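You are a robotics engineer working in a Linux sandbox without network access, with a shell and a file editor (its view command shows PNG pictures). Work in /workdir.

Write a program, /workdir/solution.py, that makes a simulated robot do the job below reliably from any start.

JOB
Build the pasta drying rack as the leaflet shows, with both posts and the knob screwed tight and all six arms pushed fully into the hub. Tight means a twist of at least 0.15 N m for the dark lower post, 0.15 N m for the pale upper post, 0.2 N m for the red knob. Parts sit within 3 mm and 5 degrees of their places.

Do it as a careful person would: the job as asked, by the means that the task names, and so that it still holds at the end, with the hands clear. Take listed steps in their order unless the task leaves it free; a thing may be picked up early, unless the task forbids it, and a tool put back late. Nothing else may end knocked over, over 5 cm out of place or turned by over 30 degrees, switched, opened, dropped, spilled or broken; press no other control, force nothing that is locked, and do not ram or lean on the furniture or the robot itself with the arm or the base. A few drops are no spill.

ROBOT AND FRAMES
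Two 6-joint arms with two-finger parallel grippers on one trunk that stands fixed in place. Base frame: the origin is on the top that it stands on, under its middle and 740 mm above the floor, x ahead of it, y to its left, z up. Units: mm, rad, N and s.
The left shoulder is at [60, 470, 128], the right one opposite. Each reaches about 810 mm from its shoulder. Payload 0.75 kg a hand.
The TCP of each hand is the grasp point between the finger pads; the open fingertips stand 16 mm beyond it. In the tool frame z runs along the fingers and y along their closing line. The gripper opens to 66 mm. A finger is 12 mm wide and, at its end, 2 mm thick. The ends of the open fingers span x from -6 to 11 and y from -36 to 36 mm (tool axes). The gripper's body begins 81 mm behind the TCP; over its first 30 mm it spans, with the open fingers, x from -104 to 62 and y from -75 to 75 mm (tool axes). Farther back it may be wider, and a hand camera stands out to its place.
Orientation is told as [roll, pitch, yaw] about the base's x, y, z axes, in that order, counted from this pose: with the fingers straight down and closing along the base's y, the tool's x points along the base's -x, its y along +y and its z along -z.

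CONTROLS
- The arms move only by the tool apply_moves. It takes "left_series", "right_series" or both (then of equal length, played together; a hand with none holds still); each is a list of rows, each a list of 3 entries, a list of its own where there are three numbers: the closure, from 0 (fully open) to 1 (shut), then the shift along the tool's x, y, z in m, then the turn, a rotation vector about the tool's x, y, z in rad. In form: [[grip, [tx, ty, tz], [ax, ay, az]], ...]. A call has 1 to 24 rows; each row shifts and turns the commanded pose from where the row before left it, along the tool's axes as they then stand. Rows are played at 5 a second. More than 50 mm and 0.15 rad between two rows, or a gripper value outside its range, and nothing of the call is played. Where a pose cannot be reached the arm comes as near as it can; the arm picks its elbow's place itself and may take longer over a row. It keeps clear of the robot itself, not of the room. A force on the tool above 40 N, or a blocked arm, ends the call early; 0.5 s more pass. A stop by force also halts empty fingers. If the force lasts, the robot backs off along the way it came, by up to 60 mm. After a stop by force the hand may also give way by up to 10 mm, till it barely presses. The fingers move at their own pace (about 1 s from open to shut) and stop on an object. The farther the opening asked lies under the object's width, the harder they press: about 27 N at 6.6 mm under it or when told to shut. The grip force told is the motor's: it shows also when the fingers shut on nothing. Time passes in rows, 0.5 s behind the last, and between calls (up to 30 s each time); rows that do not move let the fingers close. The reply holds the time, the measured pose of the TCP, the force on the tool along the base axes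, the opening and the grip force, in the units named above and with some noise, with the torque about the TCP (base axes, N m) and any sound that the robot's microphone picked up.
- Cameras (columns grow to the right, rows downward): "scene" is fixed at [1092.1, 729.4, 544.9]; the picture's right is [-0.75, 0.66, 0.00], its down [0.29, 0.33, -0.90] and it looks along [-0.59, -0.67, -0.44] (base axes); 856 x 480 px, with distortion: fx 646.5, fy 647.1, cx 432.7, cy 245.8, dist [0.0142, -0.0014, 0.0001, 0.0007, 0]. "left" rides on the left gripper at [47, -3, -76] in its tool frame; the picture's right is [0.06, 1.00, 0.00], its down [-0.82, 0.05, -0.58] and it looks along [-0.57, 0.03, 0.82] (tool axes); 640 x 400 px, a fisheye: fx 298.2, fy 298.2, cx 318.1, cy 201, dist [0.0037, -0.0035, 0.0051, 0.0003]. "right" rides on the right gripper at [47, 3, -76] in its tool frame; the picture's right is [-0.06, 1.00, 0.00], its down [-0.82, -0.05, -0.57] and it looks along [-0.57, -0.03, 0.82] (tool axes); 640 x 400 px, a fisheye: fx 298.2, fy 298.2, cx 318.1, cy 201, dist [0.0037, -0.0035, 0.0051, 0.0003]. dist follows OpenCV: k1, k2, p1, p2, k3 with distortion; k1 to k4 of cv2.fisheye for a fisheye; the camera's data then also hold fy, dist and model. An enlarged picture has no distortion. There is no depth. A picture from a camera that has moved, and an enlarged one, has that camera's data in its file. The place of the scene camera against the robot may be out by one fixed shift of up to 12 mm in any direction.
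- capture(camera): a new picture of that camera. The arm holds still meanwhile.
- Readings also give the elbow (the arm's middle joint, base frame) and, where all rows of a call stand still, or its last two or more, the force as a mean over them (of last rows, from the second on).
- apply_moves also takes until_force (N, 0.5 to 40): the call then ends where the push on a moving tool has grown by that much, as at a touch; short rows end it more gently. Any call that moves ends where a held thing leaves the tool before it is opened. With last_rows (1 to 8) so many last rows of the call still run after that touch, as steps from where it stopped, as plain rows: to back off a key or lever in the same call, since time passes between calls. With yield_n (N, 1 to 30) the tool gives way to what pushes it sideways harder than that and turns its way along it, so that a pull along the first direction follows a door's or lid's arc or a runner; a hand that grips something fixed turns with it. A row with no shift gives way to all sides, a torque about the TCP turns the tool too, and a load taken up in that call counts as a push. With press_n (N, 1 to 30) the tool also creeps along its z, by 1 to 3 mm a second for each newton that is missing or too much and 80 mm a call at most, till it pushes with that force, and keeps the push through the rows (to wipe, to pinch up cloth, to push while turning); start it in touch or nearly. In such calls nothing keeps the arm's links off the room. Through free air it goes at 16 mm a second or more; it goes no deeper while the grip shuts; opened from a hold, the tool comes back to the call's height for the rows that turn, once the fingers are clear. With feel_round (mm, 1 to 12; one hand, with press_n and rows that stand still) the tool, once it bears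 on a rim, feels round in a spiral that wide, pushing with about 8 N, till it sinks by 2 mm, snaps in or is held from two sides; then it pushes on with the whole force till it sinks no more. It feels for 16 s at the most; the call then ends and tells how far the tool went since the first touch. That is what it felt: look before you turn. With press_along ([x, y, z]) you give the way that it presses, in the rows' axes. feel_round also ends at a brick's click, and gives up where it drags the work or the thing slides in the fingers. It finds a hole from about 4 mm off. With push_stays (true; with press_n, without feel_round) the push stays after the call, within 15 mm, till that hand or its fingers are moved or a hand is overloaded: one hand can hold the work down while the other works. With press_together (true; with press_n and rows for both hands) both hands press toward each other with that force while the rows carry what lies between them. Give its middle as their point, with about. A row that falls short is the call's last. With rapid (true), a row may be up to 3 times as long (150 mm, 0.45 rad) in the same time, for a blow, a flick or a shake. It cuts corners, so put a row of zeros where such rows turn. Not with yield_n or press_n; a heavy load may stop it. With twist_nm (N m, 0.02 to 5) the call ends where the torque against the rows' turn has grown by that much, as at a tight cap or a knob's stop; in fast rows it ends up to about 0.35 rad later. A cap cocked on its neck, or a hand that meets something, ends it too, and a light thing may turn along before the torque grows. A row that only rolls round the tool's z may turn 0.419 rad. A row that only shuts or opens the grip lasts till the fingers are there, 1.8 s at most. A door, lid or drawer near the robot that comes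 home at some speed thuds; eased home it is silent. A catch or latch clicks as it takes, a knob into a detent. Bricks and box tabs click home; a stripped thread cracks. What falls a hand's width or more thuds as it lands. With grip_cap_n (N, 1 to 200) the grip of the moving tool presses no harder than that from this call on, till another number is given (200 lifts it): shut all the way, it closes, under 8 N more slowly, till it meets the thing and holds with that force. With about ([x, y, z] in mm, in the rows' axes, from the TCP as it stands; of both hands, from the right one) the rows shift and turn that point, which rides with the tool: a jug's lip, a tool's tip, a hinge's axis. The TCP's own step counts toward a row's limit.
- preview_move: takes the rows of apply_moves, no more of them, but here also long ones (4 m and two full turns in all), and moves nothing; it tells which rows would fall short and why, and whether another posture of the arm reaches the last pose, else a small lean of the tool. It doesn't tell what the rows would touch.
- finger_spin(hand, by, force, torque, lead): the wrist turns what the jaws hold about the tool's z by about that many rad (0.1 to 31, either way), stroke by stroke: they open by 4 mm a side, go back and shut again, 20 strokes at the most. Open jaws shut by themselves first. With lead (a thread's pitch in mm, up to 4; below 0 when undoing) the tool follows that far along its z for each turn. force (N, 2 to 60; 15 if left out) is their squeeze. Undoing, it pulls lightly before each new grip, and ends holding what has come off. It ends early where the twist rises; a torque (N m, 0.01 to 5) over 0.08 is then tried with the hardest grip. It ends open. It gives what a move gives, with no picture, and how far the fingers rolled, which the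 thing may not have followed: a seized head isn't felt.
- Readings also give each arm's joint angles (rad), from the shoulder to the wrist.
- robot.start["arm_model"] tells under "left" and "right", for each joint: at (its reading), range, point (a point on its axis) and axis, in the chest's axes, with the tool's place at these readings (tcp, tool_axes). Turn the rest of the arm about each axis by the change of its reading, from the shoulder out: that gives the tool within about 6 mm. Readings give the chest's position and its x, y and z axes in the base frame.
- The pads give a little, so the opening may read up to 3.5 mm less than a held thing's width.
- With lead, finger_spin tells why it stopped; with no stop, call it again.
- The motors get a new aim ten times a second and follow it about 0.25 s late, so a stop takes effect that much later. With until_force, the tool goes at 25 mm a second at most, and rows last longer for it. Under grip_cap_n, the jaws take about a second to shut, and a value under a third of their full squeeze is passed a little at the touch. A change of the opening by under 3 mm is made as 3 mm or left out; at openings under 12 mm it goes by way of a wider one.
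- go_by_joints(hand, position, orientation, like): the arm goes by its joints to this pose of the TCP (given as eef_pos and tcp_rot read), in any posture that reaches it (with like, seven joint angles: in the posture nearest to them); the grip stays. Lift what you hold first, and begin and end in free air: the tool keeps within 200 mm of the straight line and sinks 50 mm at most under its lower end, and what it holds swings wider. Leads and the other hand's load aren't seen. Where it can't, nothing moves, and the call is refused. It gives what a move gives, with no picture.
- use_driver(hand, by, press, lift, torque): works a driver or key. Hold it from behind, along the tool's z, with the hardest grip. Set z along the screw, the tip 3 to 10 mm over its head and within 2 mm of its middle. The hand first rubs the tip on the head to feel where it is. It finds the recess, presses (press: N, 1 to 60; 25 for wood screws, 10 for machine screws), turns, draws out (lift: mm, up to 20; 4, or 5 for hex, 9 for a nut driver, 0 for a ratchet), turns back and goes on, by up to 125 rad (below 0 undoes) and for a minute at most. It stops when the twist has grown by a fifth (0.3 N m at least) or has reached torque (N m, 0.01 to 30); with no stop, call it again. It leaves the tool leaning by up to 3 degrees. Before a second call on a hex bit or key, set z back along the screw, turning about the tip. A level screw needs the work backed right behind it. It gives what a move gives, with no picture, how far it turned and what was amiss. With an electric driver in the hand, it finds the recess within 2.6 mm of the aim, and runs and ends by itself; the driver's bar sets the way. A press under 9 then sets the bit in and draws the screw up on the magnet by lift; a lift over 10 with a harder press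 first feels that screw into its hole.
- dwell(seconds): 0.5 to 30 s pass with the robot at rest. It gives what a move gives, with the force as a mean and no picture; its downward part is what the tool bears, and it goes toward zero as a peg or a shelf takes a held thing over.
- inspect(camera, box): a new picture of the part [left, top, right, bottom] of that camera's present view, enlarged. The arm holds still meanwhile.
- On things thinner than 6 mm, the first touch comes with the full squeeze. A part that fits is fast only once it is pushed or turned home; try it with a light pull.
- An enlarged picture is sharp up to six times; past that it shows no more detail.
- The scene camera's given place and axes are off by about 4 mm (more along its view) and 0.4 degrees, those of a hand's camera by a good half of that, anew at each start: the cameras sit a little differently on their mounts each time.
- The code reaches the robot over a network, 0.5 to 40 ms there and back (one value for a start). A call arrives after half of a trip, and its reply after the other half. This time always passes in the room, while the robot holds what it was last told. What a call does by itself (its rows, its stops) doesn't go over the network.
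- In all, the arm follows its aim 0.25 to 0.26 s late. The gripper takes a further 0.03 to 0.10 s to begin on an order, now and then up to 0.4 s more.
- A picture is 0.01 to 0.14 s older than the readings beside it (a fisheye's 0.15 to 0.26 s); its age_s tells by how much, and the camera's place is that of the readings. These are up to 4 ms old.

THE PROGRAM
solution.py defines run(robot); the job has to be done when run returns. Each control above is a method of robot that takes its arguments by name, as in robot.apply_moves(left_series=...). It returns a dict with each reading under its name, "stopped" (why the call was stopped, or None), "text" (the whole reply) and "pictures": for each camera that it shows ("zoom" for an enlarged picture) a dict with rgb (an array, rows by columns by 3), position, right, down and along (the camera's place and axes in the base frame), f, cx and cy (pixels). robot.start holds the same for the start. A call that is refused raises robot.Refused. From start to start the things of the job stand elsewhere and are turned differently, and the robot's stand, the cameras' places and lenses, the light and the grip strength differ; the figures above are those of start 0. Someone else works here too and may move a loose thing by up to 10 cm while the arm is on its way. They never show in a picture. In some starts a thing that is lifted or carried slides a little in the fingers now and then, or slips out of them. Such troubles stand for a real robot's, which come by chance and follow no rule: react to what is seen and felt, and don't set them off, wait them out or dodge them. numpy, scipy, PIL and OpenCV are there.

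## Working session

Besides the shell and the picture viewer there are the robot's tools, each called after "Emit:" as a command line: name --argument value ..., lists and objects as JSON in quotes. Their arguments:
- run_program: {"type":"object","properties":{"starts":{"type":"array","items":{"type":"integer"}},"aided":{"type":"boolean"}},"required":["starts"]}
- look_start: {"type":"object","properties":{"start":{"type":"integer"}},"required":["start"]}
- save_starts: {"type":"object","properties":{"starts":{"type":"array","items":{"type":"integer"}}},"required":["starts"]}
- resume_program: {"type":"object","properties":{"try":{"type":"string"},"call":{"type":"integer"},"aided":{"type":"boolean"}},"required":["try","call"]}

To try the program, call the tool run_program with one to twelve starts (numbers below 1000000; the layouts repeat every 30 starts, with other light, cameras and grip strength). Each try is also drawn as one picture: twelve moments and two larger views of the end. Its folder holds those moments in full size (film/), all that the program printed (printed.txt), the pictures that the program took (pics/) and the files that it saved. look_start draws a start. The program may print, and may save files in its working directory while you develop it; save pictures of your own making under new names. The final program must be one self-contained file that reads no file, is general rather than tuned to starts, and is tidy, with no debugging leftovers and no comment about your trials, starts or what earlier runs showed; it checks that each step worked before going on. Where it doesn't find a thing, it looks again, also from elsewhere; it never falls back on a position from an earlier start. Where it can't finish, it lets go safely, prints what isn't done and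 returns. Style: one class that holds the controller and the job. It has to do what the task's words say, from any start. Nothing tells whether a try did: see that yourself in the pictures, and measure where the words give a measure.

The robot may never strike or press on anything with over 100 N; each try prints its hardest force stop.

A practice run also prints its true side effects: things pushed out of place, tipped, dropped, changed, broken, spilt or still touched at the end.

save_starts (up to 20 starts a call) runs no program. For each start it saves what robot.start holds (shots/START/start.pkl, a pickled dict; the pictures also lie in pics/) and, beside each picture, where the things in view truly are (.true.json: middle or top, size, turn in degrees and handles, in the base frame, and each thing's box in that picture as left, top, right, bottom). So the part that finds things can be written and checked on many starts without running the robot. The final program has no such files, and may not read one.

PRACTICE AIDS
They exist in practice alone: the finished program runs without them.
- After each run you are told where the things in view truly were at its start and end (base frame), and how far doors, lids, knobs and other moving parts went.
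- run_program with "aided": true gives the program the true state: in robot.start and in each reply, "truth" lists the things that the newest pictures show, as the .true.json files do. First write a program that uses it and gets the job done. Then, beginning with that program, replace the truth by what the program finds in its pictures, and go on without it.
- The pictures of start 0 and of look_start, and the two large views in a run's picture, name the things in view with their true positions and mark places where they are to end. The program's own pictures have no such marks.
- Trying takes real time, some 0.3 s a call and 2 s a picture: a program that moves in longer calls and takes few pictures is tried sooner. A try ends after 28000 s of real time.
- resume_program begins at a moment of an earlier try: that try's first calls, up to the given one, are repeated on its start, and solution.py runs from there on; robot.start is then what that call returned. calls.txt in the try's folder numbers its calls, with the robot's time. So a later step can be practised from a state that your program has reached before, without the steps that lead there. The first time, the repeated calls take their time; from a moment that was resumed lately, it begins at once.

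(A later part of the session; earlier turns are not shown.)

```bash
cd /workdir && cat src/q_spokes.py src/r_job.py
```

```text
    # ------------------------------------------------------------ the wooden arms

    def hole_way(self, hole):
        return self.hub.at[:3, :3] @ HOLES[hole]

    def spoke_poses(self, hole, depth):
        """The poses of a wooden arm with either end so deep in a hole."""
        centre = HOLES[hole] * (HUB_FLAT + 70 - depth) + EZ * HOLE_Z
        return self.hub.at @ np.vstack([spun(pose(centre, frame(HOLES[hole] * way, EZ)), 48) for way in (1, -1)])

    def tip_in_hole(self, dowel, hole):
        """A wooden arm's inner end against the mouth of a hole: to the side, upward and inward."""
        ends = apply(inv(self.hub.at) @ dowel.at, [70 * EZ, -70 * EZ]) - HOLES[hole] * HUB_FLAT - EZ * HOLE_Z
        return ends[np.argmin(ends @ HOLES[hole])] @ np.column_stack([np.cross(EZ, HOLES[hole]), EZ, -HOLES[hole]])

    def outer_end(self, hole):
        dowel = self.spokes[hole]
        return apply(dowel.at, 70 * EZ * np.sign(dowel.at[:3, 2] @ self.hole_way(hole)))

    def look_at_hub(self, arms, holes=(), shift=1.5):
        """Measures the hub, the wooden arms that are held at it and those in the holes; tells whether all were seen."""
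        loads, spokes = [arm.load for arm in arms if arm.load], [self.spokes[hole] for hole in holes]
        for doubt in (shift, 4 * shift + 4):
            blur(self.foot.links[0], (doubt, doubt, 0.2), (0.1, 0.1, 0))
            blur(self.hub.links[-1], 0.02, (0, 0, doubt))
            for load in loads:
                blur(load.links[-1], (doubt, 0.1, 0.4 * doubt), (0.2, doubt, 0.3), about=np.zeros(3))
            for hole, spoke in zip(holes, spokes):
                blur(spoke.links[-1], (0.1, 0.1, 2 * doubt), (doubt, doubt, 0), frame(HOLES[hole], EZ),
                     HOLES[hole] * HUB_FLAT + EZ * HOLE_Z)
            window = middle(self.hub) + np.array([[x, y, z] for x in (-45, 45) for y in (-45, 45) for z in (-25, 25)])
            views = [self.picture(arm.camera, np.vstack([window, apply(arm.joints.at, [0, 0, 10])])) for arm in arms]
            wide = np.vstack([window] + [apply(b.at, skin("arm")) for b in loads + spokes])
            seen = self.look([self.pale, self.hub, self.knob] + loads + spokes, views + [self.picture(self.scene, wide)])
            if all(b in seen for b in [self.hub] + loads + spokes):
                return True
        return False

    def present(self, arm, hole):
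        """Brings the end of the held wooden arm into the mouth of a hole; returns the tool's pose there."""
        dowel, hold, way = arm.load, arm.load.links[-1], self.hole_way(hole)
        tools = self.spoke_poses(hole, 0) @ inv(hold.at)
        costs = np.max([joints_for(arm, pose(way * out) @ tools)[1] for out in (-20, 25)], axis=0)
        costs[tools[:, :3, 0] @ way < 0] = np.inf
        best = self.free_goal(arm, pose(-way * 20) @ tools, costs, 30, [dowel])
        if best is None:
            raise RuntimeError("a wooden arm cannot be brought to its hole as it is held")

        def tool_at(depth):
            return self.spoke_poses(hole, depth)[best] @ inv(hold.at)

        tip = apply(hold.at, -70 * EZ * np.sign(hold.at[0, 2]))
        self.travel(arm, self.solved(arm, tool_at(-20)), 12.0)
        for _ in range(4):
            for depth in (-6, -3):
                if not self.look_at_hub([arm]):
                    raise RuntimeError("the hub or the wooden arm before it is not seen")
                self.slide(arm, tool_at(depth), 6.0, 1.0, tip)
            self.lower(arm, tool_at(6), 3.0)
            seen = self.look_at_hub([arm])
            say('mouth', arm.name, seen, self.tip_in_hole(dowel, hole))
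            if seen and self.tip_in_hole(dowel, hole)[2] > 3:
                return tool_at(6)
            self.slide(arm, tool_at(-8), 4.0)
        raise RuntimeError("a wooden arm does not go into its hole")

    def press_inward(self, tools, way, forces, watch=None):
        """The left hand pushes against the way and the right one along it, with one force after the other. A hand that
        is driven back pushes harder, so the rack stays where it is."""
        leads, farthest = [arm.lead for arm in self.arms], np.full(2, -np.inf)
        for force in forces:
            gone = np.array([-arm.side * way @ arm.joints.at[:3, 3] for arm in self.arms])
            farthest = np.maximum(farthest, gone)
            extra = np.clip(0.6 * (farthest - gone - 1), 0, 5) * (force >= max(forces[:forces.index(force) + 1]))
            if self.exert([(arm, tool, -arm.side * way * (force + more)) for arm, tool, more in zip(self.arms, tools, extra)]):
                break
            if watch:
                watch(force)
        for arm, lead in zip(self.arms, leads):
            arm.lead = lead
        self.glide([(arm, [arm.q]) for arm in self.arms])

    def leave_in_hole(self, arm, hole):
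        self.spokes[hole] = arm.load
        self.rack.append(arm.load)
        self.release(arm, 34, self.hub)

    def tools_along(self, hole, reach, contact):
        """Tool poses, leaning away from the hub and rolled in steps, with a point of the hand on a hole's axis."""
        axes = turn(EY * rad(20)) @ DOWN @ turn(EZ * np.pi)
        on_axis = self.hub.at @ pose(HOLES[hole] * reach + EZ * HOLE_Z, frame(EZ, HOLES[hole]))
        return np.array([on_axis @ pose(r=turn(EX * rad(roll)) @ axes) @ pose(-np.array(contact)) for roll in range(-60, 61, 10)])

    def push_home(self, holes, forces, watch=None):
        """Presses two opposite wooden arms into the hub, with the sides of the shut fingers on their ends."""
        ways, choices = [self.hole_way(hole) for hole in holes], []

        def tool_at(index, end):
            on_axis = self.tools_along(holes[index], 0, PUSHER)[choices[index]]
            return shifted(on_axis, end - apply(on_axis, PUSHER))

        for index, (arm, hole) in enumerate(zip(self.arms, holes)):
            costs = np.max([joints_for(arm, self.tools_along(hole, reach, PUSHER))[1] for reach in (135, 185)], axis=0)
            choices.append(np.argmin(costs + 0.03 * (np.arange(13) - 6) ** 2))
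            self.travel(arm, self.solved(arm, tool_at(index, self.outer_end(hole) + ways[index] * 22)), 10.0)
        self.look_at_hub(self.arms, holes)
        for index, (arm, hole) in enumerate(zip(self.arms, holes)):
            arm.asked = 0.0
            self.slide(arm, tool_at(index, self.outer_end(hole) + ways[index] * 2), 6.0, 1.5, PUSHER)
        tools = [self.tools_along(hole, 150, PUSHER)[choice] for hole, choice in zip(holes, choices)]
        self.press_inward(tools, self.hole_way(holes[0]), forces, watch)
        for arm, way in zip(self.arms, ways):
            self.slide(arm, shifted(arm.joints.at, way * 14), 6.0)
            self.set_fingers(arm, 34)
        return self.look_at_hub(self.arms, holes, 2.5)

    def turn_rack(self, holes, angle):
        """Turns the rack clockwise, the way that tightens it, by two opposite wooden arms between open fingers."""
        turns = np.array([turned(np.eye(4), -EZ * a, self.hub.at[:3, 3]) for a in np.arange(0, angle + rad(5), rad(3))])
        arcs = []
        for arm, hole in zip(self.arms, holes):
            tools = turns @ self.tools_along(hole, 115, (PAD_X, 0, -3))[:, None]
            q, costs = joints_for(arm, tools)
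            best = np.argmin(costs.max(1) + 0.06 * (np.arange(13) - 6) ** 2)
            arcs.append((arm, list(self.solved(arm, tools[best]))))
            arm.asked = 30
            self.travel(arm, self.solved(arm, backed(tools[best, 0], 32)), 10.0)
            self.slide(arm, tools[best, 0], 8.0, 2.5)
        stopped = self.glide(arcs, 12.0)
        own = self.hub.links[-1]
        own.at = own.at @ pose(r=turn(-EZ * angle))
        self.place_parts()
        for arm in self.arms:
            self.slide(arm, backed(arm.joints.at, 35), 8.0)
        return not stopped and self.look_at_hub(self.arms, holes, 4.0)

    # ------------------------------------------------------------ the job

    def withdraw(self):
        """After a mishap: notes what has slipped out of the hands, and takes them out of the way."""
        for arm in self.arms:
            self.call("dwell", seconds=0.5)
            if arm.load and not self.holds(arm):
                body = arm.load
                self.release(arm, 30)
                self.forget(body)
            elif not arm.load and arm.asked < 1 and arm.opening > 5:
                self.set_fingers(arm, arm.opening + 20)
        for arm in self.arms:
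            self.park(arm)

    def persist(self, step, *arguments):
        """Does a step, and begins it anew after a mishap."""
        for tries_left in range(4, -1, -1):
            try:
                return step(*arguments)
            except RuntimeError as trouble:
                say('TROUBLE', step.__name__, trouble, traceback.format_exc()[-900:] if tries_left == 4 else '')
                if not tries_left:
                    raise
                self.withdraw()

    def build_stand(self):
        self.survey()
        self.persist(self.place_foot)
        for body in (self.dark, self.pale, self.hub, self.knob):
            self.persist(self.mount, body)
            if body is self.hub:
                self.rise += self.height_over_seat(body)
                self.withdraw()
            else:
                self.persist(self.screw_tight, body)
            say('DONE', body.kind, self.rise, tt(self, body.kind))
            checkpoint(self, body.kind)
```

```bash
cd /workdir && cat src/a_head.py src/b_shapes.py src/e_arm.py src/f_grasps.py
```

```text
"""Builds the pasta drying rack with two soft arms, guided by fitting the parts' outlines to camera pictures."""
from types import SimpleNamespace as Record

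import cv2
import numpy as np
from scipy.spatial import ConvexHull, cKDTree
from scipy.spatial.transform import Rotation

EX, EY, EZ = np.eye(3)
DOWN = np.diag([-1.0, 1.0, -1.0])
rad = np.radians
norm = np.linalg.norm


# ---------------------------------------------------------------- poses (4 x 4 matrices, mm)

def unit(v):
    return v / (norm(v, axis=-1, keepdims=True) + 1e-12)


def turn(v):
    """Rotation matrix of a rotation vector."""
    angle = float(np.sqrt(v[0] * v[0] + v[1] * v[1] + v[2] * v[2]))
    if angle < 1e-12:
        return np.eye(3)
    k = np.array([[0, -v[2], v[1]], [v[2], 0, -v[0]], [-v[1], v[0], 0]]) / angle
    return np.eye(3) + np.sin(angle) * k + (1 - np.cos(angle)) * k @ k


def rotvec(r):
    return Rotation.from_matrix(r[:3, :3]).as_rotvec()


def pose(p=(0, 0, 0), r=None):
    t = np.eye(4)
    t[:3, 3] = p
    if r is not None:
        t[:3, :3] = r
    return t


def inv(t):
    return pose(-t[:3, :3].T @ t[:3, 3], t[:3, :3].T)


def apply(t, points):
    return np.asarray(points, float) @ t[:3, :3].T + t[:3, 3]


def shifted(t, d):
    return pose(t[:3, 3] + d, t[:3, :3])


def turned(t, v, about):
    """The pose t turned by the rotation vector v about a point, all in the base frame."""
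    r = turn(v)
    return pose(r @ (t[:3, 3] - about) + about, r @ t[:3, :3])


def swing(a, b):
    """The shortest rotation vector that takes direction a to direction b."""
    axis = np.cross(a, b)
    return unit(axis) * np.arctan2(norm(axis), np.dot(a, b))


def frame(z, x):
    """Axes with the given z and an x as near as possible to the given one."""
    z = unit(np.asarray(z, float))
    y = unit(np.cross(z, x))
    return np.column_stack([np.cross(y, z), y, z])


def heading(angle):
    return np.array([np.cos(angle), np.sin(angle), 0.0])


def azimuth(v):
    return float(np.arctan2(v[1], v[0]))


def wrap(angle, period=2 * np.pi):
    return (angle + period / 2) % period - period / 2


def blend(a, b, s):
    return pose(a[:3, 3] + s * (b[:3, 3] - a[:3, 3]), a[:3, :3] @ turn(s * rotvec(a[:3, :3].T @ b[:3, :3])))


# ---------------------------------------------------------------- the parts' shapes

def stud(base, top):
    return [(3.8, base, "steel"), (3.8, top - 1.0, "steel"), (3.0, top, "steel"), (0, top, "steel")]


def lathe(material, points, tip=()):
    return [(r, z, material) for r, z in points] + list(tip)


# Turned profiles (radius, height, material of the stretch that ends there), bottom to top.
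PROFILES = {
    "foot": lathe("marble", [(0, 3), (80, 3), (80, 21.5), (77.5, 24), (3.8, 24)], stud(24, 37)[1:]),
    "dark": lathe("dark", [(0, 0), (17, 0), (17, 15), (14.5, 23), (14.5, 88), (16, 94), (16, 100), (3.8, 100)],
                  stud(100, 113)[1:]),
    "pale": lathe("pale", [(0, 0), (13.5, 0), (13.5, 15), (12, 22), (12, 82), (15, 88), (15, 90), (6, 90), (6, 123),
                           (4.5, 124.5), (3.8, 124.5)], stud(124.5, 137)[1:]),
    "knob": lathe("red", [(0, 0), (12, 0), (12, 14), (17, 18), (17, 28), (12, 33), (0, 33)]),
    "hub": lathe("dark", [(30, 26), (15, 26), (15, 36), (6.5, 36), (6.5, 30)]),
    "arm": lathe("pale", [(0, -70), (4.9, -70), (6, -68.8), (6, 68.8), (4.9, 70), (0, 70)]),
}
HUB_FLAT, HUB_SIDE, HOLE_Z, HOLE_MOUTH, HOLE_BORE = 30.0, 26.0, 13.0, 7.8, 6.2
HOLES = np.array([heading(rad(60 * k)) for k in range(6)])
TRAY_HALF, TRAY_CORNER, TRAY_RIM, TRAY_FLOOR = np.array([140.0, 110.0]), 16.0, 13.2, 5.0
SPAN = {"foot": (0, 37, 80), "dark": (0, 113, 17), "pale": (0, 137, 15), "knob": (0, 33, 17), "hub": (0, 36, 35),
        "arm": (-70, 70, 6), "tray": (0, TRAY_RIM, 175), "finger": (0, 16, 12), "leaflet": (0, 265, 250)}
THICKNESS = {"foot": 15, "dark": 8, "pale": 6, "knob": 8, "hub": 8, "arm": 4, "tray": 15, "finger": 3, "leaflet": 5}
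ROUGHNESS = {"tray": 2.0, "leaflet": 2.5, "foot": 0.3}
NAMES = {"foot": "foot", "dark": "lower post", "pale": "upper post", "hub": "hub", "knob": "knob", "arm": "wooden arm"}
CRADLES_X, CRADLE_Z = (-4, 46, 96), 23.0
LEAFLET_HALF, LEAFLET_DEPTH, LEAFLET_LENGTH, LEAFLET_EDGE = 211.0, 193.0, 302.0, np.array([0, 0, 5.0])
LEAFLET_UP, LEAFLET_OUT = np.array([-0.5, 0, 0.866]), np.array([0.866, 0, 0.5])
# Cylinders (radius, bottom, top) that together enclose each part.
CYLINDERS = {"foot": [(80, 0, 24), (4, 24, 37)], "dark": [(17, 0, 23), (14.5, 23, 88), (16, 88, 100), (4, 100, 113)],
             "pale": [(13.5, 0, 22), (12, 22, 82), (15, 82, 90), (6, 90, 137)], "knob": [(12, 0, 15), (17, 15, 33)],
             "hub": [(34.6, 0, 26), (15, 26, 36)], "arm": [(6, -70, 70)]}
COLOUR_OF = {"foot": "marble", "dark": "dark", "pale": "pale", "knob": "red", "hub": "dark", "arm": "pale",
             "tray": "blue", "finger": "black", "leaflet": "marble"}
# The corners of a fingertip as its own camera sees them, with y counted from the pad.
FINGERTIP = np.array([(12.9, 8.9, -2.7), (9.6, 1.2, 14.25), (9.35, 0.0, 14.8), (-0.4, 0.0, 14.55), (-6.3, 1.3, -2.7)])
# Sections through a finger (z, x from and to, y to and from), and the planes round each stretch between two of them.
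FINGER_SECTIONS = np.array([(-70, -30, 30, 42, 9), (-40, -29, 29, 33, 6.2), (-3, -6.5, 13, 9, 2), (15, -0.5, 9.5, 1.5, 1)])
FINGER_SOLIDS = [ConvexHull([(x, y, row[0]) for row in pair for x in row[1:3] for y in row[3:]]).equations
                 for pair in zip(FINGER_SECTIONS, FINGER_SECTIONS[1:])]


def part(kind, *links):
    """A body at the end of a chain of links. Its tag makes it equal to itself alone."""
    return Record(tag=object(), kind=kind, links=list(links), at=chained(links))


def middle(body):
    low, high, _ = SPAN[body.kind]
    return apply(body.at, [0, 0, (low + high) / 2])


def bound(kind):
    low, high, radius = SPAN[kind]
    return float(np.hypot((high - low) / 2, radius))


def tray_distance(p):
    d = np.abs(p[..., :2]) - TRAY_HALF + TRAY_CORNER
    return norm(np.maximum(d, 0), axis=-1) + np.minimum(d.max(-1), 0) - TRAY_CORNER


def cylinder_distance(p, radius, low, high):
    d = np.stack([np.hypot(p[..., 0], p[..., 1]) - radius, np.abs(p[..., 2] - (low + high) / 2) - (high - low) / 2], -1)
    return norm(np.maximum(d, 0), axis=-1) + np.minimum(d.max(-1), 0)


def distance(body, points):
    """How far the points lie outside a body, in mm."""
    p = apply(inv(body.at), points)
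    x, y, z = np.moveaxis(p, -1, 0)
    if body.kind == "leaflet":
        d = np.stack([(p - LEAFLET_EDGE) @ LEAFLET_OUT, np.abs(y) - LEAFLET_HALF, z - SPAN["leaflet"][1],
                      -x - LEAFLET_DEPTH], -1)
        return norm(np.maximum(d, 0), axis=-1) + np.minimum(d.max(-1), 0)
    if body.kind == "tray":
        edge = tray_distance(p)
        rim = np.hypot(edge + 2, np.maximum(z + 2 - TRAY_RIM, 0)) - 2
        cradles = np.stack([np.abs((np.clip(x, -28, 120) + 29) % 50 - 25) + np.abs(x - np.clip(x, -28, 120)) - 10,
                            np.abs(np.abs(y) - 45) - 4, z - CRADLE_Z], -1)
        peg = cylinder_distance(p - [-90, 55 * np.sign(body.at[1, 3]), 0], 3.5, 0, 20)
        return np.min([rim, np.maximum(edge, z - TRAY_FLOOR), norm(np.maximum(cradles, 0), axis=-1), peg], axis=0)
    return np.min([cylinder_distance(p, *piece) for piece in CYLINDERS[body.kind]], axis=0)


def skin(kind):
    """Points all over a part, in its own frame."""
    around = np.array([heading(rad(30 * k)) for k in range(12)])
    return np.vstack([around[::1 if radius > 10 else 3] * radius + EZ * z for radius, low, high in CYLINDERS[kind]
                      for z in np.linspace(low, high, int((high - low) / 14) + 2)])


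def inside(kind, p, depth):
    """Which points (in the part's own frame) lie that deep within it."""
    z = p[..., 2]
    low, high, _ = SPAN[kind]
    within = (z > low + depth) & (z < high - depth)
    if kind == "tray":
        return within & (tray_distance(p) < -depth) & ((z < TRAY_FLOOR - depth) | (tray_distance(p) > depth - 4))
    r = np.hypot(p[..., 0], p[..., 1])
    if kind == "hub":
        flat = np.abs(p @ HOLES[:3].T).max(-1)
        return within & (r > 6.5 + depth) & (((flat < HUB_FLAT - depth) & (z < HUB_SIDE - depth)) | (r < 15 - depth))
    radii, heights = np.array([row[:2] for row in PROFILES[kind][1:-1]]).T
    heights = heights + 1e-4 * np.arange(len(heights))
    return within & (r < np.minimum(np.interp(z - depth, heights, radii), np.interp(z + depth, heights, radii)) - depth)


def line_points(a, b, outward, step):
    n = max(1, int(norm(b - a) / step))
    s = (np.arange(n) + 0.5) / n
    return a + s[:, None] * (b - a), np.tile(unit(b - a), (n, 1)), np.tile(outward, (n, 1))


def ring(radius, step):
    n = int(np.clip(2 * np.pi * radius / step, 10, 160))
    a = (np.arange(n) + 0.5) * 2 * np.pi / n
    return np.column_stack([np.cos(a), np.sin(a), 0 * a]), np.column_stack([-np.sin(a), np.cos(a), 0 * a])


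def lathe_outline(profile, eye, step):
    rz = np.array([row[:2] for row in profile], float)
    along = unit(np.diff(rz, axis=0))
    normal = np.column_stack([along[:, 1], -along[:, 0]])
    reach, bearing = np.hypot(eye[0], eye[1]), azimuth(eye)
    for i, (nr, nz) in enumerate(normal):
        if nr < 0.3 or norm(rz[i + 1] - rz[i]) < 2.5:
            continue
        c = (nr * rz[i, 0] - nz * (eye[2] - rz[i, 1])) / (nr * reach + 1e-9)
        for side in (-1, 1) if abs(c) < 1 else ():
            e = heading(bearing + side * np.arccos(c))
            ends = [e * r + EZ * z for r, z in rz[i:i + 2]]
            yield *line_points(*ends, e * nr + EZ * nz, step), True, profile[i + 1][2]
    for i in range(1, len(rz) - 1):
        bend = along[i - 1, 0] * along[i, 1] - along[i - 1, 1] * along[i, 0]
        if rz[i, 0] < 2 or bend <= 0:
            continue
        e, tangent = ring(rz[i, 0], step)
        p = e * rz[i, 0] + EZ * rz[i, 1]
        faces = [e * nr + EZ * nz for nr, nz in normal[i - 1:i + 1]]
        front = [(face * unit(eye - p)).sum(1) for face in faces]
        rim = (front[0] > 0) != (front[1] > 0)
        crease = (np.minimum(*front) > 0.12) & (bend > 0.5)
        for keep, is_rim in ((rim, True), (crease, False)):
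            yield p[keep], tangent[keep], (faces[0] + faces[1])[keep], is_rim, profile[i][2]


def hub_outline(eye, step):
    corners = [heading(rad(60 * k - 30)) * HUB_FLAT / np.cos(rad(30)) for k in range(7)]
    front = HOLES @ eye > HUB_FLAT
    top = EZ * HUB_SIDE
    for k in range(6):
        a, b, out = corners[k], corners[k + 1], HOLES[k]
        edges = [(a, b, out - EZ, eye[2] < 0), (a + top, b + top, out + EZ, eye[2] > HUB_SIDE),
                 (a, a + top, out + HOLES[k - 1], front[k - 1])]
        for start, end, outward, other in edges:
            if front[k] or other:
                yield *line_points(start, end, outward, step), bool(front[k] != other), "dark"
        centre = out * HUB_FLAT + EZ * HOLE_Z
        if unit(eye - centre) @ out > 0.3:
            e, tangent = ring(HOLE_MOUTH, step * 0.7)
            axes = frame(out, EZ)
            yield centre + e @ axes.T * HOLE_MOUTH, tangent @ axes.T, e @ axes.T, False, "dark"


def tray_outline(eye, step):
    """On the far sides the round rim shows against the table, on the near sides the foot of the wall."""
    bead = 2.0
    inner = TRAY_HALF - TRAY_CORNER
    points, outward = [], []
    for k in range(4):
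        centre = np.append(inner * [(1, 1), (-1, 1), (-1, -1), (1, -1)][k], 0)
        following = np.append(inner * [(-1, 1), (-1, -1), (1, -1), (1, 1)][k], 0)
        for a in (22, 45, 68):
            outward.append(heading(rad(90 * k + a)))
            points.append(centre)
        side = line_points(centre, following, heading(rad(90 * k + 90)), step * 1.5)
        points += list(side[0])
        outward += list(side[2])
    outward = np.array(outward)
    p = np.array(points) + outward * (TRAY_CORNER - bead) + EZ * (TRAY_RIM - bead)
    tangent = np.cross(EZ, outward)
    normal = unit(np.cross(tangent, eye - p))
    normal *= np.sign((normal * outward).sum(1))[:, None]
    near = normal[:, 2:] < -0.15
    yield np.where(near, p * [1, 1, 0] + outward * 1.3 + EZ * 1.5, p + normal * (bead + 0.4)), tangent, normal, True, "blue"


def leaflet_outline(step):
    corners = [LEAFLET_EDGE + EY * LEAFLET_HALF * side + LEAFLET_UP * LEAFLET_LENGTH * top
               for side, top in ((-1, 0), (1, 0), (1, 1), (-1, 1))]
    for k, outward in enumerate((-LEAFLET_UP, EY, LEAFLET_UP, -EY)):
        yield *line_points(corners[k], corners[(k + 1) % 4], outward, step), True, "marble"


def finger_outline(step):
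    for a, b, outward in zip(FINGERTIP, FINGERTIP[1:], (EX, EZ, EZ - EY, -EX - EY)):
        yield *line_points(a, b, outward, step), True, "black"


def outline(kind, eye, step):
    """Points, tangents and outward directions of the edges that show from eye, all in the part's frame."""
    if kind == "tray":
        pieces = list(tray_outline(eye, step))
    elif kind == "leaflet":
        pieces = list(leaflet_outline(step))
    elif kind == "finger":
        pieces = list(finger_outline(step))
    else:
        pieces = list(lathe_outline(PROFILES[kind], eye, step))
        if kind == "hub":
            pieces += list(hub_outline(eye, step))
    counts = [len(piece[0]) for piece in pieces]
    return Record(point=np.vstack([piece[0] for piece in pieces]), tangent=np.vstack([piece[1] for piece in pieces]),
                  outward=np.vstack([piece[2] for piece in pieces]),
                  rim=np.repeat([piece[3] for piece in pieces], counts),
                  material=np.repeat([piece[4] for piece in pieces], counts))


def hidden(points, eye, bodies):
    """Which points one of the bodies hides from eye."""
    ray, length = unit(eye - points), norm(eye - points, axis=1)
    result = np.zeros(len(points), bool)
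    for body in bodies:
        if body.kind == "leaflet":
            far, near = (apply(inv(body.at), p) - LEAFLET_EDGE for p in (points, eye))
            crossing = far + (near - far) * ((far @ LEAFLET_OUT) / ((far - near) @ LEAFLET_OUT))[:, None]
            result |= ((far @ LEAFLET_OUT * np.sign(near @ LEAFLET_OUT) < -2) & (np.abs(crossing[:, 1]) < LEAFLET_HALF)
                       & (np.abs(crossing @ LEAFLET_UP - LEAFLET_LENGTH / 2) < LEAFLET_LENGTH / 2))
            continue
        for planes in FINGER_SOLIDS if body.kind == "finger" else ():
            far, near = (apply(inv(body.at), p) @ planes[:, :3].T + planes[:, 3] for p in (points, eye))
            crossing = far / (far - near + 1e-9)
            result |= np.where(far >= near, crossing, 0).max(1).clip(0) < np.where(far < near, crossing, 1).min(1).clip(None, 1)
        centre, radius = middle(body), bound(body.kind) + 1
        nearest = ((centre - points) * ray).sum(1)
        half = np.sqrt(np.maximum(radius ** 2 - ((centre - points) ** 2).sum(1) + nearest ** 2, 0))
        start, end = np.maximum(nearest - half, 0.8), np.minimum(nearest + half, length)
        test = (end > start) & ~result
        if body.kind in ("tray", "finger") or not test.any():
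            continue
        s = np.linspace(0, 1, 48) ** 1.5
        depth = start[test, None] + (end - start)[test, None] * s
        samples = apply(inv(body.at), points[test, None] + ray[test, None] * depth[..., None])
        result[test] = inside(body.kind, samples, 0.25).any(1)
    return result


# ---------------------------------------------------------------- the arms' kinematics

JOINTS = [0, 1, 3, 4, 5, 6]
JOINT_ERROR, JOINT_WANDER = rad([1.0, 1.0, 1.2, 2.5, 2.5, 3.0]), rad([0.08, 0.12, 0.15, 0.2, 0.2, 0.2])


def about_y(a):
    c, s, o = np.cos(a), np.sin(a), np.zeros_like(a)
    return np.stack([c, o, s, o, o + 1, o, -s, o, c], -1).reshape(np.shape(a) + (3, 3))


def about_z(a):
    c, s, o = np.cos(a), np.sin(a), np.zeros_like(a)
    return np.stack([c, -s, o, s, c, o, o, o, o + 1], -1).reshape(np.shape(a) + (3, 3))


def make_arm(name, start):
    """Link lengths and conventions of one arm; joint angles are kept with the right arm's signs."""
    told = start["arm_model"][name]
    point, side = np.array(told["point"]), -np.sign(told["axis"][0][2])
    sign = np.array([-side, 1, 1, -side, 1, -side])
    upper = point[3] - point[1]
    return Record(name=name, side=side, sign=sign, leaflet=None, shoulder=point[1] + start["chest position"],
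                  upper=norm(upper), fore=norm(point[5] - point[3]), hand=norm(told["tcp"] - point[5]),
                  lean=np.arctan2(upper @ heading(sign[0] * told["at"][0]), upper[2]) - told["at"][1],
                  limits=np.sort(np.array(told["range"])[JOINTS] * sign[:, None], axis=1))


def skeleton(arm, q):
    """Elbow, wrist and tool pose at the joint angles q."""
    waist = about_z(q[0])
    elbow = arm.shoulder + waist @ about_y(q[1] + arm.lean)[:, 2] * arm.upper
    forearm = waist @ about_y(q[1] + q[2])
    wrist = elbow + forearm[:, 2] * arm.fore
    axes = forearm @ about_z(q[3]) @ about_y(q[4]) @ about_z(q[5])
    return elbow, wrist, pose(wrist + axes[:, 2] * arm.hand, axes)


def forward(arm, q):
    return skeleton(arm, q)[2]


def jacobian(arm, q):
    """Shift and turn of the tool (base axes) per radian of each joint."""
    elbow, wrist, tool = skeleton(arm, q)
    across = about_z(q[0])[:, 1]
    axes = np.array([EZ, across, across, unit(wrist - elbow), (tool[:3, :3] @ about_z(-q[5]))[:, 1], tool[:3, 2]])
    origins = np.array([arm.shoulder, arm.shoulder, elbow, wrist, wrist, wrist])
    return np.vstack([np.cross(axes, tool[:3, 3] - origins).T, axes.T])


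def inverse(arm, tools):
    """Joint angles (elbow up, wrist bent down) for tool poses, and by how many mm the wrist could reach farther."""
    d = tools[..., :3, 3] - tools[..., :3, 2] * arm.hand - arm.shoulder
    reach = norm(d, axis=-1)
    waist = np.arctan2(d[..., 1], d[..., 0])
    at_shoulder = np.arccos(np.clip((arm.upper ** 2 + reach ** 2 - arm.fore ** 2) / (2 * arm.upper * reach), -1, 1))
    bend = np.arccos(np.clip((reach ** 2 - arm.upper ** 2 - arm.fore ** 2) / (2 * arm.upper * arm.fore), -1, 1))
    shoulder = np.arccos(d[..., 2] / reach) - at_shoulder - arm.lean
    elbow = bend + arm.lean
    r = np.swapaxes(about_z(waist) @ about_y(shoulder + elbow), -1, -2) @ tools[..., :3, :3]
    q = np.stack([waist, shoulder, elbow, np.arctan2(r[..., 1, 2], r[..., 0, 2]), np.arccos(np.clip(r[..., 2, 2], -1, 1)),
                  np.arctan2(r[..., 2, 1], -r[..., 2, 0])], -1)
    return q, arm.upper + arm.fore - reach


# Balls that fill the arm: link (upper arm, forearm, wrist), share of its length, offset to the side, radius.
BONES = np.array([(0, s, side, 20) for s in np.linspace(0.2, 1, 11) for side in (-33, 0, 33)]
                 + [(1, s, side * np.interp(s, (0.2, 0.65), (33, 5)), 20) for s in np.linspace(0.08, 0.56, 7) for side in (-1, 0, 1)]
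                 + [(1, s, 0, 31) for s in np.linspace(0.64, 1, 5)] + [(2, s, 0, 40) for s in (0.33, 0.66, 1)])
BONE_RADII = BONES[:, 3]


def bones(arm, q, tools):
    waist = about_z(q[..., 0])
    elbow = arm.shoulder + (waist @ about_y(q[..., 1] + arm.lean))[..., 2] * arm.upper
    joints = np.stack([arm.shoulder + 0 * elbow, elbow, *(tools[..., :3, 3] - tools[..., :3, 2] * d for d in (arm.hand, 120))], -2)
    index, share = BONES[:, 0].astype(int), BONES[:, 1:2]
    return joints[..., index, :] * (1 - share) + joints[..., index + 1, :] * share + waist[..., None, :, 1] * BONES[:, 2:3]


def joints_for(arm, tools):
    """The readings at which the tool truly has these poses, and how awkward each is (infinite if out of reach)."""
    true, spare = inverse(arm, tools)
    q = true - arm.joints.errors[:6] - arm.joints.errors[6:]
    room = np.minimum(q - arm.limits[:, 0], arm.limits[:, 1] - q).min(-1)
    bend = q[..., 4]
    cost = (np.exp(-np.maximum(spare, 0) / 20) * 3 + np.exp(-np.maximum(room, 0) / 0.2) * 2 + 0.25 * q[..., 3] ** 2
            + 0.05 * q[..., 5] ** 2 + np.exp((0.25 - bend) / 0.2) * 2)
    cost = np.where((spare > 2.5) & (room > 0.05) & (bend > 0.25), cost, np.inf)
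    near = np.isfinite(cost)
    if arm.leaflet is not None:
        gap = (distance(arm.leaflet, bones(arm, true[near], tools[near])) - BONE_RADII).min(-1)
        cost[near] += np.where(gap > 5, 2 * np.exp(-np.maximum(gap, 0) / 12), np.inf)
    return q, cost


def true_pose(arm, q):
    return forward(arm, q + arm.joints.errors[:6] + arm.joints.errors[6:])


def box_points(low, high, step=18.0):
    axes = [np.linspace(a, b, int(np.ceil((b - a) / step)) + 1) for a, b in zip(low, high)]
    grid = np.stack(np.meshgrid(*axes), -1).reshape(-1, 3)
    return grid[(np.isclose(grid, low) | np.isclose(grid, high)).any(1)]


def finger_points():
    """Points over one finger, with y counted from its pad."""
    levels = [(z, *(np.interp(z, FINGER_SECTIONS[:, 0], FINGER_SECTIONS[:, k]) for k in (1, 2, 3)))
              for z in (15, 10, 4, -3, -11, -20, -30, -42, -56)]
    return np.unique(np.vstack([box_points((low, 0, z), (high, thick, z), 14.0) for z, low, high, thick in levels]), axis=0)


FINGER = finger_points()
HOUSING = np.vstack([box_points((-30, -72, -105), (30, 72, -72)), box_points((30, -20, -92), (62, 20, -66)),
                     box_points((-104, -25, -135), (-40, 25, -85))])


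def arm_points(arm, q, opening):
    """Points over the arm and its hand, and the room (mm) that each needs round it."""
    q = q + arm.joints.errors[:6] + arm.joints.errors[6:]
    tool, finger = forward(arm, q), FINGER + EY * opening / 2
    points = np.vstack([apply(tool, np.vstack([finger, finger * [1, -1, 1], HOUSING])), bones(arm, q, tool)])
    return points, np.r_[np.zeros(2 * len(finger)), np.full(len(HOUSING), 7.0), BONE_RADII]

# ---------------------------------------------------------------- ways of holding the parts

# Where a part is gripped: height on its axis, width there, angles between the hand and that axis (degrees), and how far
# toward the fingertips the axis may pass (mm).
SLANTS = (25, 35, 45, 55, 65)
GRIPS = {
    "foot": [(33.5, 8, (10, 20, 30, 40, 50, 57, 63), (8, 11))],
    "dark": [(96, 32, (0,), (0,)), (60, 29, SLANTS[1:] + (80, 100, 120), (0, 6, 10))],
    "pale": [(111, 12, (0,) + SLANTS, (2, 7, 11)), (44, 24, (55, 65, 75, 90, 105, 120), (2, 7, 11))],
    "knob": [(22, 34, (0,), (0,)), (23, 34, SLANTS + (80, 100), (0, 5, 9)), (6, 24, (115, 125, 135, 145), (9, 11))],
    "hub": [(33.5, 30, (0, 15, 25, 35, 45, 55), (11,)), (13, 60, (125, 140, 155), (3,))],
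    "arm": [(along, 12, (70,) if along > 0 else (110,), (1, 6, 11, 13.5)) for along in (-14, 14)],
}
PAD_X, STEPS = 3.0, 48


def grasps(body):
    """Tool poses in the part's frame, with their widths and costs."""
    up, found = body.at[2, :3], []
    for height, width, angles, depths in GRIPS[body.kind]:
        for angle in angles:
            if width == 2 * HUB_FLAT:
                arounds = rad(np.arange(30, 390, 60))
            elif abs(up[2]) < 0.9 and angle:
                arounds = azimuth(up) + rad(np.arange(-30, 31, 7.5))
            else:
                arounds = rad(np.arange(0, 360, 15))
            for around in arounds:
                z = -np.cos(rad(angle)) * EZ - np.sin(rad(angle)) * heading(around)
                for y in (heading(around + np.pi / 2), heading(around - np.pi / 2))[:2 if angle else 1]:
                    axes = np.column_stack([np.cross(y, z), y, z])
                    if z @ up < -0.42 and abs(y @ up) < 0.4 and (body.kind != "arm" or axes[2, 0] * height > 0):
                        found += [(pose(EZ * height - axes @ [PAD_X * (angle > 0), 0, depth], axes), width,
                                   0.06 * (depth - depths[0]) + 3 * abs(y @ up) + 1.5 * (1 + z @ up)) for depth in depths]
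    return found


def backed(tools, length):
    """The poses drawn back along the fingers."""
    return tools @ pose(-EZ * length)


def lifted(tools, height):
    return pose(EZ * height) @ tools


def spun(at, count=24):
    """A pose turned about its own z in even steps."""
    return np.array([at @ pose(r=turn(EZ * 2 * np.pi * k / count)) for k in range(count)])


def cone(tilt, count=STEPS):
    """Tool poses that grip an upright axis at the origin with that tilt: clockwise from above, for both ways up."""
    z = np.array([np.sin(rad(tilt)), 0, -np.cos(rad(tilt))])
    first = [pose(r=np.column_stack([np.cross(y, z), y, z])) @ pose([-PAD_X * (tilt > 0), 0, -3]) for y in (EY, -EY)]
    return np.array([[pose(r=turn(-EZ * 2 * np.pi * k / count)) @ tool for k in range(count)] for tool in first])


TILTS = np.array([0, 8, 16, 24, 32, 40, 48, 56])
CONES = np.array([cone(tilt) for tilt in TILTS])
# On the finished rack: the height of each part's underside, and of the stud's tip that it goes onto.
SEATS = {"dark": (24.0, 37.0), "pale": (124.0, 137.0), "hub": (214.0, 261.0), "knob": (250.0, 261.0)}
# Where a part is gripped for screwing it: height on it and width.
COLLARS = {"dark": (96.0, 32.0), "pale": (89.0, 30.0), "knob": (23.0, 34.0)}
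# How far over its seat a part comes to rest before it is screwed down.
THREADS = {"dark": 5.6, "pale": 5.6, "hub": 0.0, "knob": 8.1}
PITCH = 1.25


def seat_poses(kind):
    """The poses, in the foot's frame, in which a part may be set on the rack. The hub's holes face the two hands."""
    angles = [40 + 60 * k + off for k in range(6) for off in (-12, 0, 12)] if kind == "hub" else np.arange(0, 360, 7.5)
    return np.array([pose(EZ * (SEATS[kind][0] + THREADS[kind]), turn(EZ * rad(a))) for a in angles])


def ease_at(arm, points):
    """How awkward the handiest grip of an upright axis is at each of the points."""
    tools = np.array([pose(p) for p in points])[:, None, None, None] @ CONES[:, :, ::3]
    return (joints_for(arm, tools)[1].min((2, 3)) + (TILTS / 32) ** 2).min(1)


# The spot on the side of the shut fingers that pushes on a wooden arm's end.
PUSHER = np.array([-5.2, 0.0, 1.0])
```

```bash
cd /workdir && cat src/k_robot.py
```

```text
# ---------------------------------------------------------------- the controller and the job

FULL_OPENING = 66.0
FRICTION_BAND, SAG = rad([0.1, 0.95, 0.35, 0.1, 0.22, 0.1]), rad([0, -1.0, -0.2, 0, -0.1, 0])
STIFFNESS = np.array([190, 190, 190, 90, 90, 30]) * 1000.0


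class RackBuilder:
    """A step that cannot be done raises RuntimeError with the reason."""

    def __init__(self, robot):
        self.robot, self.belief = robot, make_belief()
        self.parts, self.fixtures, self.spokes, self.rise = [], [], {}, 0.0
        self.arms = self.left, self.right = [make_arm(name, robot.start) for name in ("left", "right")]
        for arm, other in zip(self.arms, self.arms[::-1]):
            arm.other, arm.load, arm.asked, arm.sent = other, None, FULL_OPENING, FULL_OPENING
            arm.lead = SAG.copy()
            arm.joints = link(np.eye(4), self.belief, arm)
            self.belief.covariance[arm.joints.index, arm.joints.index] = np.diag(np.r_[JOINT_ERROR, JOINT_WANDER] ** 2)
        self.note_readings(robot.start)
        self.scene = self.make_camera("scene", [], np.eye(4), 9.0, 0.4)
        for arm in self.arms:
            arm.aim, arm.last_seen = arm.q.copy(), arm.q.copy()
            arm.camera = self.make_camera(arm.name, [arm.joints], arm.read, 2.5, 0.25)
        things = [part(kind, link(np.eye(4), self.belief))
                  for kind in ["foot", "dark", "pale", "hub", "knob", "leaflet"] + ["tray"] * 2 + ["arm"] * 6]
        self.foot, self.dark, self.pale, self.hub, self.knob, self.leaflet = things[:6]
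        self.trays, self.dowels, self.rack = things[6:8], things[8:], [self.foot]

    # ------------------------------------------------------------ talking to the robot

    def call(self, name, **arguments):
        try:
            reply = getattr(self.robot, name)(**arguments)
        except self.robot.Refused as refusal:
            raise RuntimeError(f"the robot refused a step ({refusal})") from refusal
        if "left_eef_pos" in reply:
            self.note_readings(reply)
        return reply

    def note_readings(self, reply):
        """The joint angles are told coarsely, so they are refined from the told pose of the tool."""
        for arm in self.arms:
            axes = Rotation.from_euler("xyz", reply[arm.name + "_tcp_rot"]).as_matrix() @ DOWN
            arm.read = pose(reply[arm.name + "_eef_pos"], axes)
            q = np.array(reply[arm.name + "_joint angles"])[JOINTS] * arm.sign
            slope, coarse = jacobian(arm, q), forward(arm, q)
            weight = np.r_[np.full(3, 1 / 0.15), np.full(3, 1 / 0.0006)]
            miss = np.r_[arm.read[:3, 3] - coarse[:3, 3], rotvec(axes @ coarse[:3, :3].T)]
            rows = slope * weight[:, None]
            arm.q = q + np.linalg.solve(rows.T @ rows + np.eye(6) / 0.0005 ** 2, rows.T @ (miss * weight))
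            arm.force = np.array(reply.get(arm.name + "_mean force", reply[arm.name + "_ft_force"]))
            arm.torque = np.array(reply[arm.name + "_torque"])
            arm.opening, arm.squeeze = reply[arm.name + "_opening"], reply[arm.name + "_grasp_force"]
            place_tool(arm.joints)
        self.place_parts()

    def place_parts(self):
        for body in self.parts + self.fixtures:
            body.at = chained(body.links)

    def play(self, paths, **options):
        """Plays a row for each set of joint aims in paths, a list of (arm, aims), once the fingers have the opening
        asked of them; returns why it stopped, or None."""
        if any(arm.asked != arm.sent and np.any(path[0] != arm.aim) for arm, path in paths):
            paths = [(arm, [arm.aim, *path]) for arm, path in paths]
        count = max(len(path) for _, path in paths)
        paths = [(arm, list(path) + [path[-1]] * (count - len(path))) for arm, path in paths]
        for first in range(0, count, 24):
            series = {}
            for arm, path in paths:
                rows, before = [], forward(arm, arm.aim)
                for q in path[first:first + 24]:
                    after = forward(arm, q)
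                    step = inv(before) @ after
                    rows.append([1 - arm.asked / FULL_OPENING, (step[:3, 3] / 1000).tolist(), rotvec(step).tolist()])
                    before, arm.aim = after, np.array(q)
                series[arm.name + "_series"], arm.sent = rows, arm.asked
            reply = self.call("apply_moves", **series, **options)
            if reply["stopped"]:
                for arm, _ in paths:
                    arm.aim = arm.q.copy()
                return reply["stopped"]
            for arm, _ in paths:
                if np.abs(arm.aim - arm.q).max() > 0.2 or f"{arm.name} hand out of reach" in reply["text"]:
                    self.take_bearings(arm)
                    return "the arm did not follow its aim"
        return None

    def set_fingers(self, arm, opening):
        arm.asked = float(np.clip(opening, 0, FULL_OPENING))
        self.play([(arm, [arm.aim])])

    def take_bearings(self, arm):
        """Gives the arm an absolute aim, since rows only count from the last one."""
        aim = arm.q + arm.lead
        tool = forward(arm, aim)
        self.call("go_by_joints", hand=arm.name, position=tool[:3, 3].tolist(),
                  orientation=Rotation.from_matrix(tool[:3, :3] @ DOWN).as_euler("xyz").tolist(),
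                  like=np.insert(aim * arm.sign, 2, 0.0).tolist())
        arm.aim = aim

    # ------------------------------------------------------------ moving soft joints exactly

    @staticmethod
    def paced(arm, q, waypoints, stride):
        """Joint angles from q through the waypoints, at most stride mm apart and within a row's turn."""
        rows = []
        for goal in waypoints:
            tools = [forward(arm, q + (goal - q) * s) for s in np.linspace(0, 1, 5)]
            shift = max(norm(b[:3, 3] - a[:3, 3]) for a, b in zip(tools, tools[1:])) * 4
            angle = max(norm(rotvec(inv(a) @ b)) for a, b in zip(tools, tools[1:])) * 4
            n = int(max(1, np.ceil(shift / stride), np.ceil(angle / min(0.144, stride / 100))))
            rows += [q + (goal - q) * (i + 1) / n for i in range(n)]
            q = goal
        return rows

    def glide(self, moves, stride=30.0, **options):
        """Takes the readings through waypoints, given as a list of (arm, waypoints). Each joint's aim leads it by its
        friction, and by an offset that is learnt from where the joints come to rest."""
        paths, lessons = [], []
        for arm, waypoints in moves:
            aims, q, way = [], arm.q, np.zeros(6)
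            for goal in self.paced(arm, q, waypoints, stride):
                way = np.where(np.abs(goal - q) > 2e-4, np.sign(goal - q), way)
                aims.append(goal + arm.lead + way * FRICTION_BAND)
                q = goal
            paths.append((arm, self.paced(arm, arm.aim, aims, 45.0) + [aims[-1]] * 2
                          + [aims[-1] - 0.7 * way * FRICTION_BAND]))
            lessons.append((arm, q, np.abs(way) * np.where(np.abs(q - arm.q) > 0.05, 0.6, 0.45)))
        stopped = self.play(paths, **options)
        for arm, goal, gain in lessons if not stopped else ():
            arm.lead = arm.lead + gain * np.clip(goal - arm.q, -0.02, 0.02)
        return stopped

    def settle(self, arm, tool, within=0.9, point=(0, 0, 0)):
        """Corrects the arm till a point of the tool lies within so many mm of its goal, with the tool about true.
        As each joint that moves adds some scatter, only those that matter are moved."""
        marks = point + np.array([np.zeros(3), -50 * EZ, 30 * EX])
        goal = self.solved(arm, tool)
        for attempt in range(8):
            misses = apply(tool, marks) - apply(arm.joints.at, marks)
            miss = max(norm(misses[0]), 1.4 * norm(misses[1:] - misses[0], axis=1).max())
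            if miss < within or attempt == 7:
                return miss
            slope = jacobian(arm, arm.q)
            slope[:3] += np.cross(slope[3:].T, arm.joints.at[:3, :3] @ point).T
            slope[3:] *= 70
            wanted, best = slope @ (goal - arm.q), None
            for chosen in (np.flatnonzero([mask >> j & 1 for j in range(6)]) for mask in range(1, 64)):
                step = np.zeros(6)
                step[chosen] = np.linalg.lstsq(slope[:, chosen], wanted, rcond=None)[0]
                cost = norm(slope @ step - wanted) ** 2 + 0.04 * len(chosen) + (norm(arm.q + step - goal) / 0.02) ** 2
                best = (cost, step) if best is None or cost < best[0] else best
            if self.glide([(arm, [arm.q + best[1]])], 10.0):
                raise RuntimeError(f"the {arm.name} arm was stopped")

    @staticmethod
    def solved(arm, tool):
        q, cost = joints_for(arm, tool)
        if not np.isfinite(cost).all():
            raise RuntimeError(f"the {arm.name} arm cannot reach its goal")
        return q

    def line(self, arm, tool):
        """Joint waypoints that take the tool straight to a pose."""
        start = arm.joints.at
        count = int(norm(tool[:3, 3] - start[:3, 3]) / 8 + norm(rotvec(inv(start) @ tool)) / 0.08) + 1
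        return list(self.solved(arm, np.array([blend(start, tool, (i + 1) / count) for i in range(count)])))

    def relax(self, arm):
        """Lets the arm stop pressing on what it touches."""
        self.glide([(arm, [arm.q])])

    def exert(self, efforts):
        """Each arm, given as (arm, tool, force), keeps to the line through a tool pose and pushes along it."""
        paths = []
        for arm, tool, force in efforts:
            way = unit(force)
            goal = self.solved(arm, shifted(tool, way * (way @ (arm.joints.at - tool)[:3, 3])))
            slope = jacobian(arm, goal)
            onward = np.clip(np.linalg.solve(slope, np.r_[way, 0, 0, 0]) / 0.0005, -1, 1)
            arm.lead = arm.lead + 0.4 * np.clip(goal - arm.q, -0.02, 0.02)
            aim = goal + arm.lead + onward * FRICTION_BAND + force @ slope[:3] / STIFFNESS
            paths.append((arm, list(np.linspace(arm.aim, aim, 4)[1:]) + [aim] * 2))
        return self.play(paths)

    def slide(self, arm, tool, stride=10.0, within=None, point=(0, 0, 0)):
        if self.glide([(arm, self.line(arm, tool))], stride):
            raise RuntimeError(f"the {arm.name} arm was stopped")
        if within:
            self.settle(arm, tool, within, point)

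    # ------------------------------------------------------------ keeping clear of things

    def clearances(self, arm, postures, opening=None, load=None, without=(), beside=None):
        """For each posture the least room (mm) that the arm and its load, given as (kind, hold), have. The other arm
        counts as it stands, or in all the postures given as beside."""
        clouds, margins = zip(*(arm_points(arm, q, arm.opening if opening is None else opening) for q in postures))
        points, margin = np.array(clouds), margins[0]
        if load is not None:
            carried = apply(load[1], skin(load[0]))
            points = np.concatenate([points, [apply(true_pose(arm, q), carried) for q in postures]], axis=1)
            margin = np.r_[margin, np.zeros(len(carried))]
        room = points[..., 2].copy()
        for body in self.parts + self.fixtures:
            if body is not arm.load and body not in without:
                near = norm(points - middle(body), axis=-1) < bound(body.kind) + 90
                room[near] = np.minimum(room[near], distance(body, points[near]))
        others, other_margins = zip(*(arm_points(arm.other, q, arm.other.opening if beside is None else 54)
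                                      for q in ([arm.other.q] if beside is None else beside)))
        others, other_margin = np.vstack(others), np.concatenate(other_margins)
        for radius in np.unique(other_margin):
            room = np.minimum(room, cKDTree(others[other_margin == radius]).query(points, distance_upper_bound=110)[0] - radius - 3)
        return (room - margin).min(1)

    @staticmethod
    def raised(arm, q, height, inward=0.0):
        """The posture with the tool that much higher, and drawn in as far as the arm's reach demands; or q itself."""
        _, wrist, tool = skeleton(arm, q)
        for step in np.arange(inward, norm((wrist - arm.shoulder)[:2]) - 150, 15) if height else ():
            higher, spare = inverse(arm, shifted(tool, EZ * height - heading(q[0]) * step))
            if spare > 6:
                higher[3::2] = q[3::2] + wrap(higher[3::2] - q[3::2])
                return np.clip(higher, arm.limits[:, 0] + 0.06, arm.limits[:, 1] - 0.06)
        return q

    def way_out(self, arm, q, opening, load, room):
        """Postures from q straight back along the fingers or up, as far as that leads into freer air."""
        tool, best = true_pose(arm, q), (-np.inf, [q])
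        for way in (-tool[:3, 2], unit(EZ - tool[:3, 2]), EZ)[::-1 if load else 1]:
            postures, costs = joints_for(arm, np.array([shifted(tool, way * length) for length in range(12, 121, 12)]))
            postures = [q, *postures[np.isfinite(np.cumsum(costs)) & (np.abs(postures - q).max(1) < 1.0)]]
            gaps = self.clearances(arm, postures, opening, load)
            gaps = np.minimum(gaps, room)[:np.argmin(np.r_[gaps > min(gaps[0], 4) - 1, False])]
            if gaps.max() > best[0]:
                best = (gaps.max(), postures[:gaps.argmax() + 1])
            if best[0] == room:
                break
        return best[1]

    def route(self, arm, goal, room=16.0):
        """Joint waypoints to the goal that keep clear of everything, or None."""
        load = arm.load and (arm.load.kind, arm.load.links[-1].at)
        opening = arm.opening if load else arm.asked
        out, back = (self.way_out(arm, q, opening, load, room) for q in (arm.q, goal))
        start, end = out[-1], back[-1]
        at_ends, places = self.clearances(arm, [start, end], opening, load), [forward(arm, q)[:3, 3] for q in (start, end)]

        def advance(q, waypoints, slack=1.5):
            """The last free posture on the way from q through the waypoints, and whether that is the way's end."""
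            postures = self.paced(arm, q, waypoints, 14.0)
            for some in (postures[first:first + 8] for first in range(0, len(postures), 8)):
                gone = norm(np.array([forward(arm, p)[:3, 3] for p in some])[:, None] - places, axis=2)
                needed = np.minimum(room, (at_ends + 0.1 * gone).min(1)) - slack
                free = self.clearances(arm, some, opening, load) > np.maximum(needed, min(at_ends.min() - 1.5, 5))
                if not free.all():
                    return [q, *some][free.argmin()], False
                q = some[-1]
            return q, True

        lifts = [(0, 0), (40, 0), (90, 0), (160, 0), (60, 90), (230, 40), (150, 150)]
        for first, last in sorted(((a, b) for a in lifts for b in lifts), key=lambda pair: sum(pair[0]) + sum(pair[1])):
            way = [self.raised(arm, start, *first), self.raised(arm, end, *last), end]
            way = [q for q, before in zip(way, [start] + way) if np.abs(q - before).max() > 1e-5] or [end]
            if advance(start, way)[1]:
                break
        else:
            way = self.explore(arm, start, end, lambda q, target: advance(q, [target], 7.0))
        return way and out[1:] + way + back[-2::-1]

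    def explore(self, arm, start, end, advance):
        """Joint waypoints to the end, from two trees of random steps that grow toward each other; or None."""
        low = np.maximum(arm.limits[:, 0] + 0.06, [-1.6, -4, arm.lean + 0.19, -4, 0.25, -4])
        high = np.minimum(arm.limits[:, 1] - 0.06, [1.6, 4, 4, 4, 4, 4])
        trees, chance = ([[start]], [[end]]), np.random.default_rng(int(1e5 * norm(arm.q)))

        def grow(tree, target):
            way = min(tree, key=lambda branch: norm((branch[-1] - target) * [3, 3, 2, 1, 1, 0.6]))
            q, arrived = advance(way[-1], target)
            tree += [way + [q]] if q is not way[-1] else []
            return way + [q], arrived

        for count in range(1500):
            own, other = trees[::1 if count % 2 else -1]
            near = own[chance.integers(len(own))][-1]
            near = near + (self.home(arm) - near) * chance.random() ** 3
            branch = grow(own, np.clip(near + chance.normal(0, chance.choice([0.05, 0.15, 0.4]), 6), low, high))[0]
            second, met = grow(other, branch[-1])
            if met:
                rest, way = (branch + second[-2::-1])[::1 if count % 2 else -1], [start]
                while len(rest) > 1:
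                    rest = rest[next((i for i in range(len(rest) - 1, 1, -1) if advance(rest[0], rest[i])[1]), 1):]
                    way.append(rest[0])
                return way[1:]
        return None

    def travel(self, arm, goal, room=16.0):
        way = self.route(arm, goal, room)
        if way is None:
            raise RuntimeError(f"the {arm.name} arm finds no free way")
        if self.glide([(arm, way)], 25.0 if arm.load else 36.0):
            raise RuntimeError(f"the {arm.name} arm was stopped on its way")

    @staticmethod
    def home(arm):
        return inverse(arm, pose([290, 520 * arm.side, 250], turn(-EY * rad(10)) @ DOWN))[0]

    def park(self, arm):
        if np.abs(arm.q - self.home(arm)).max() > 0.08:
            self.travel(arm, self.home(arm))
```

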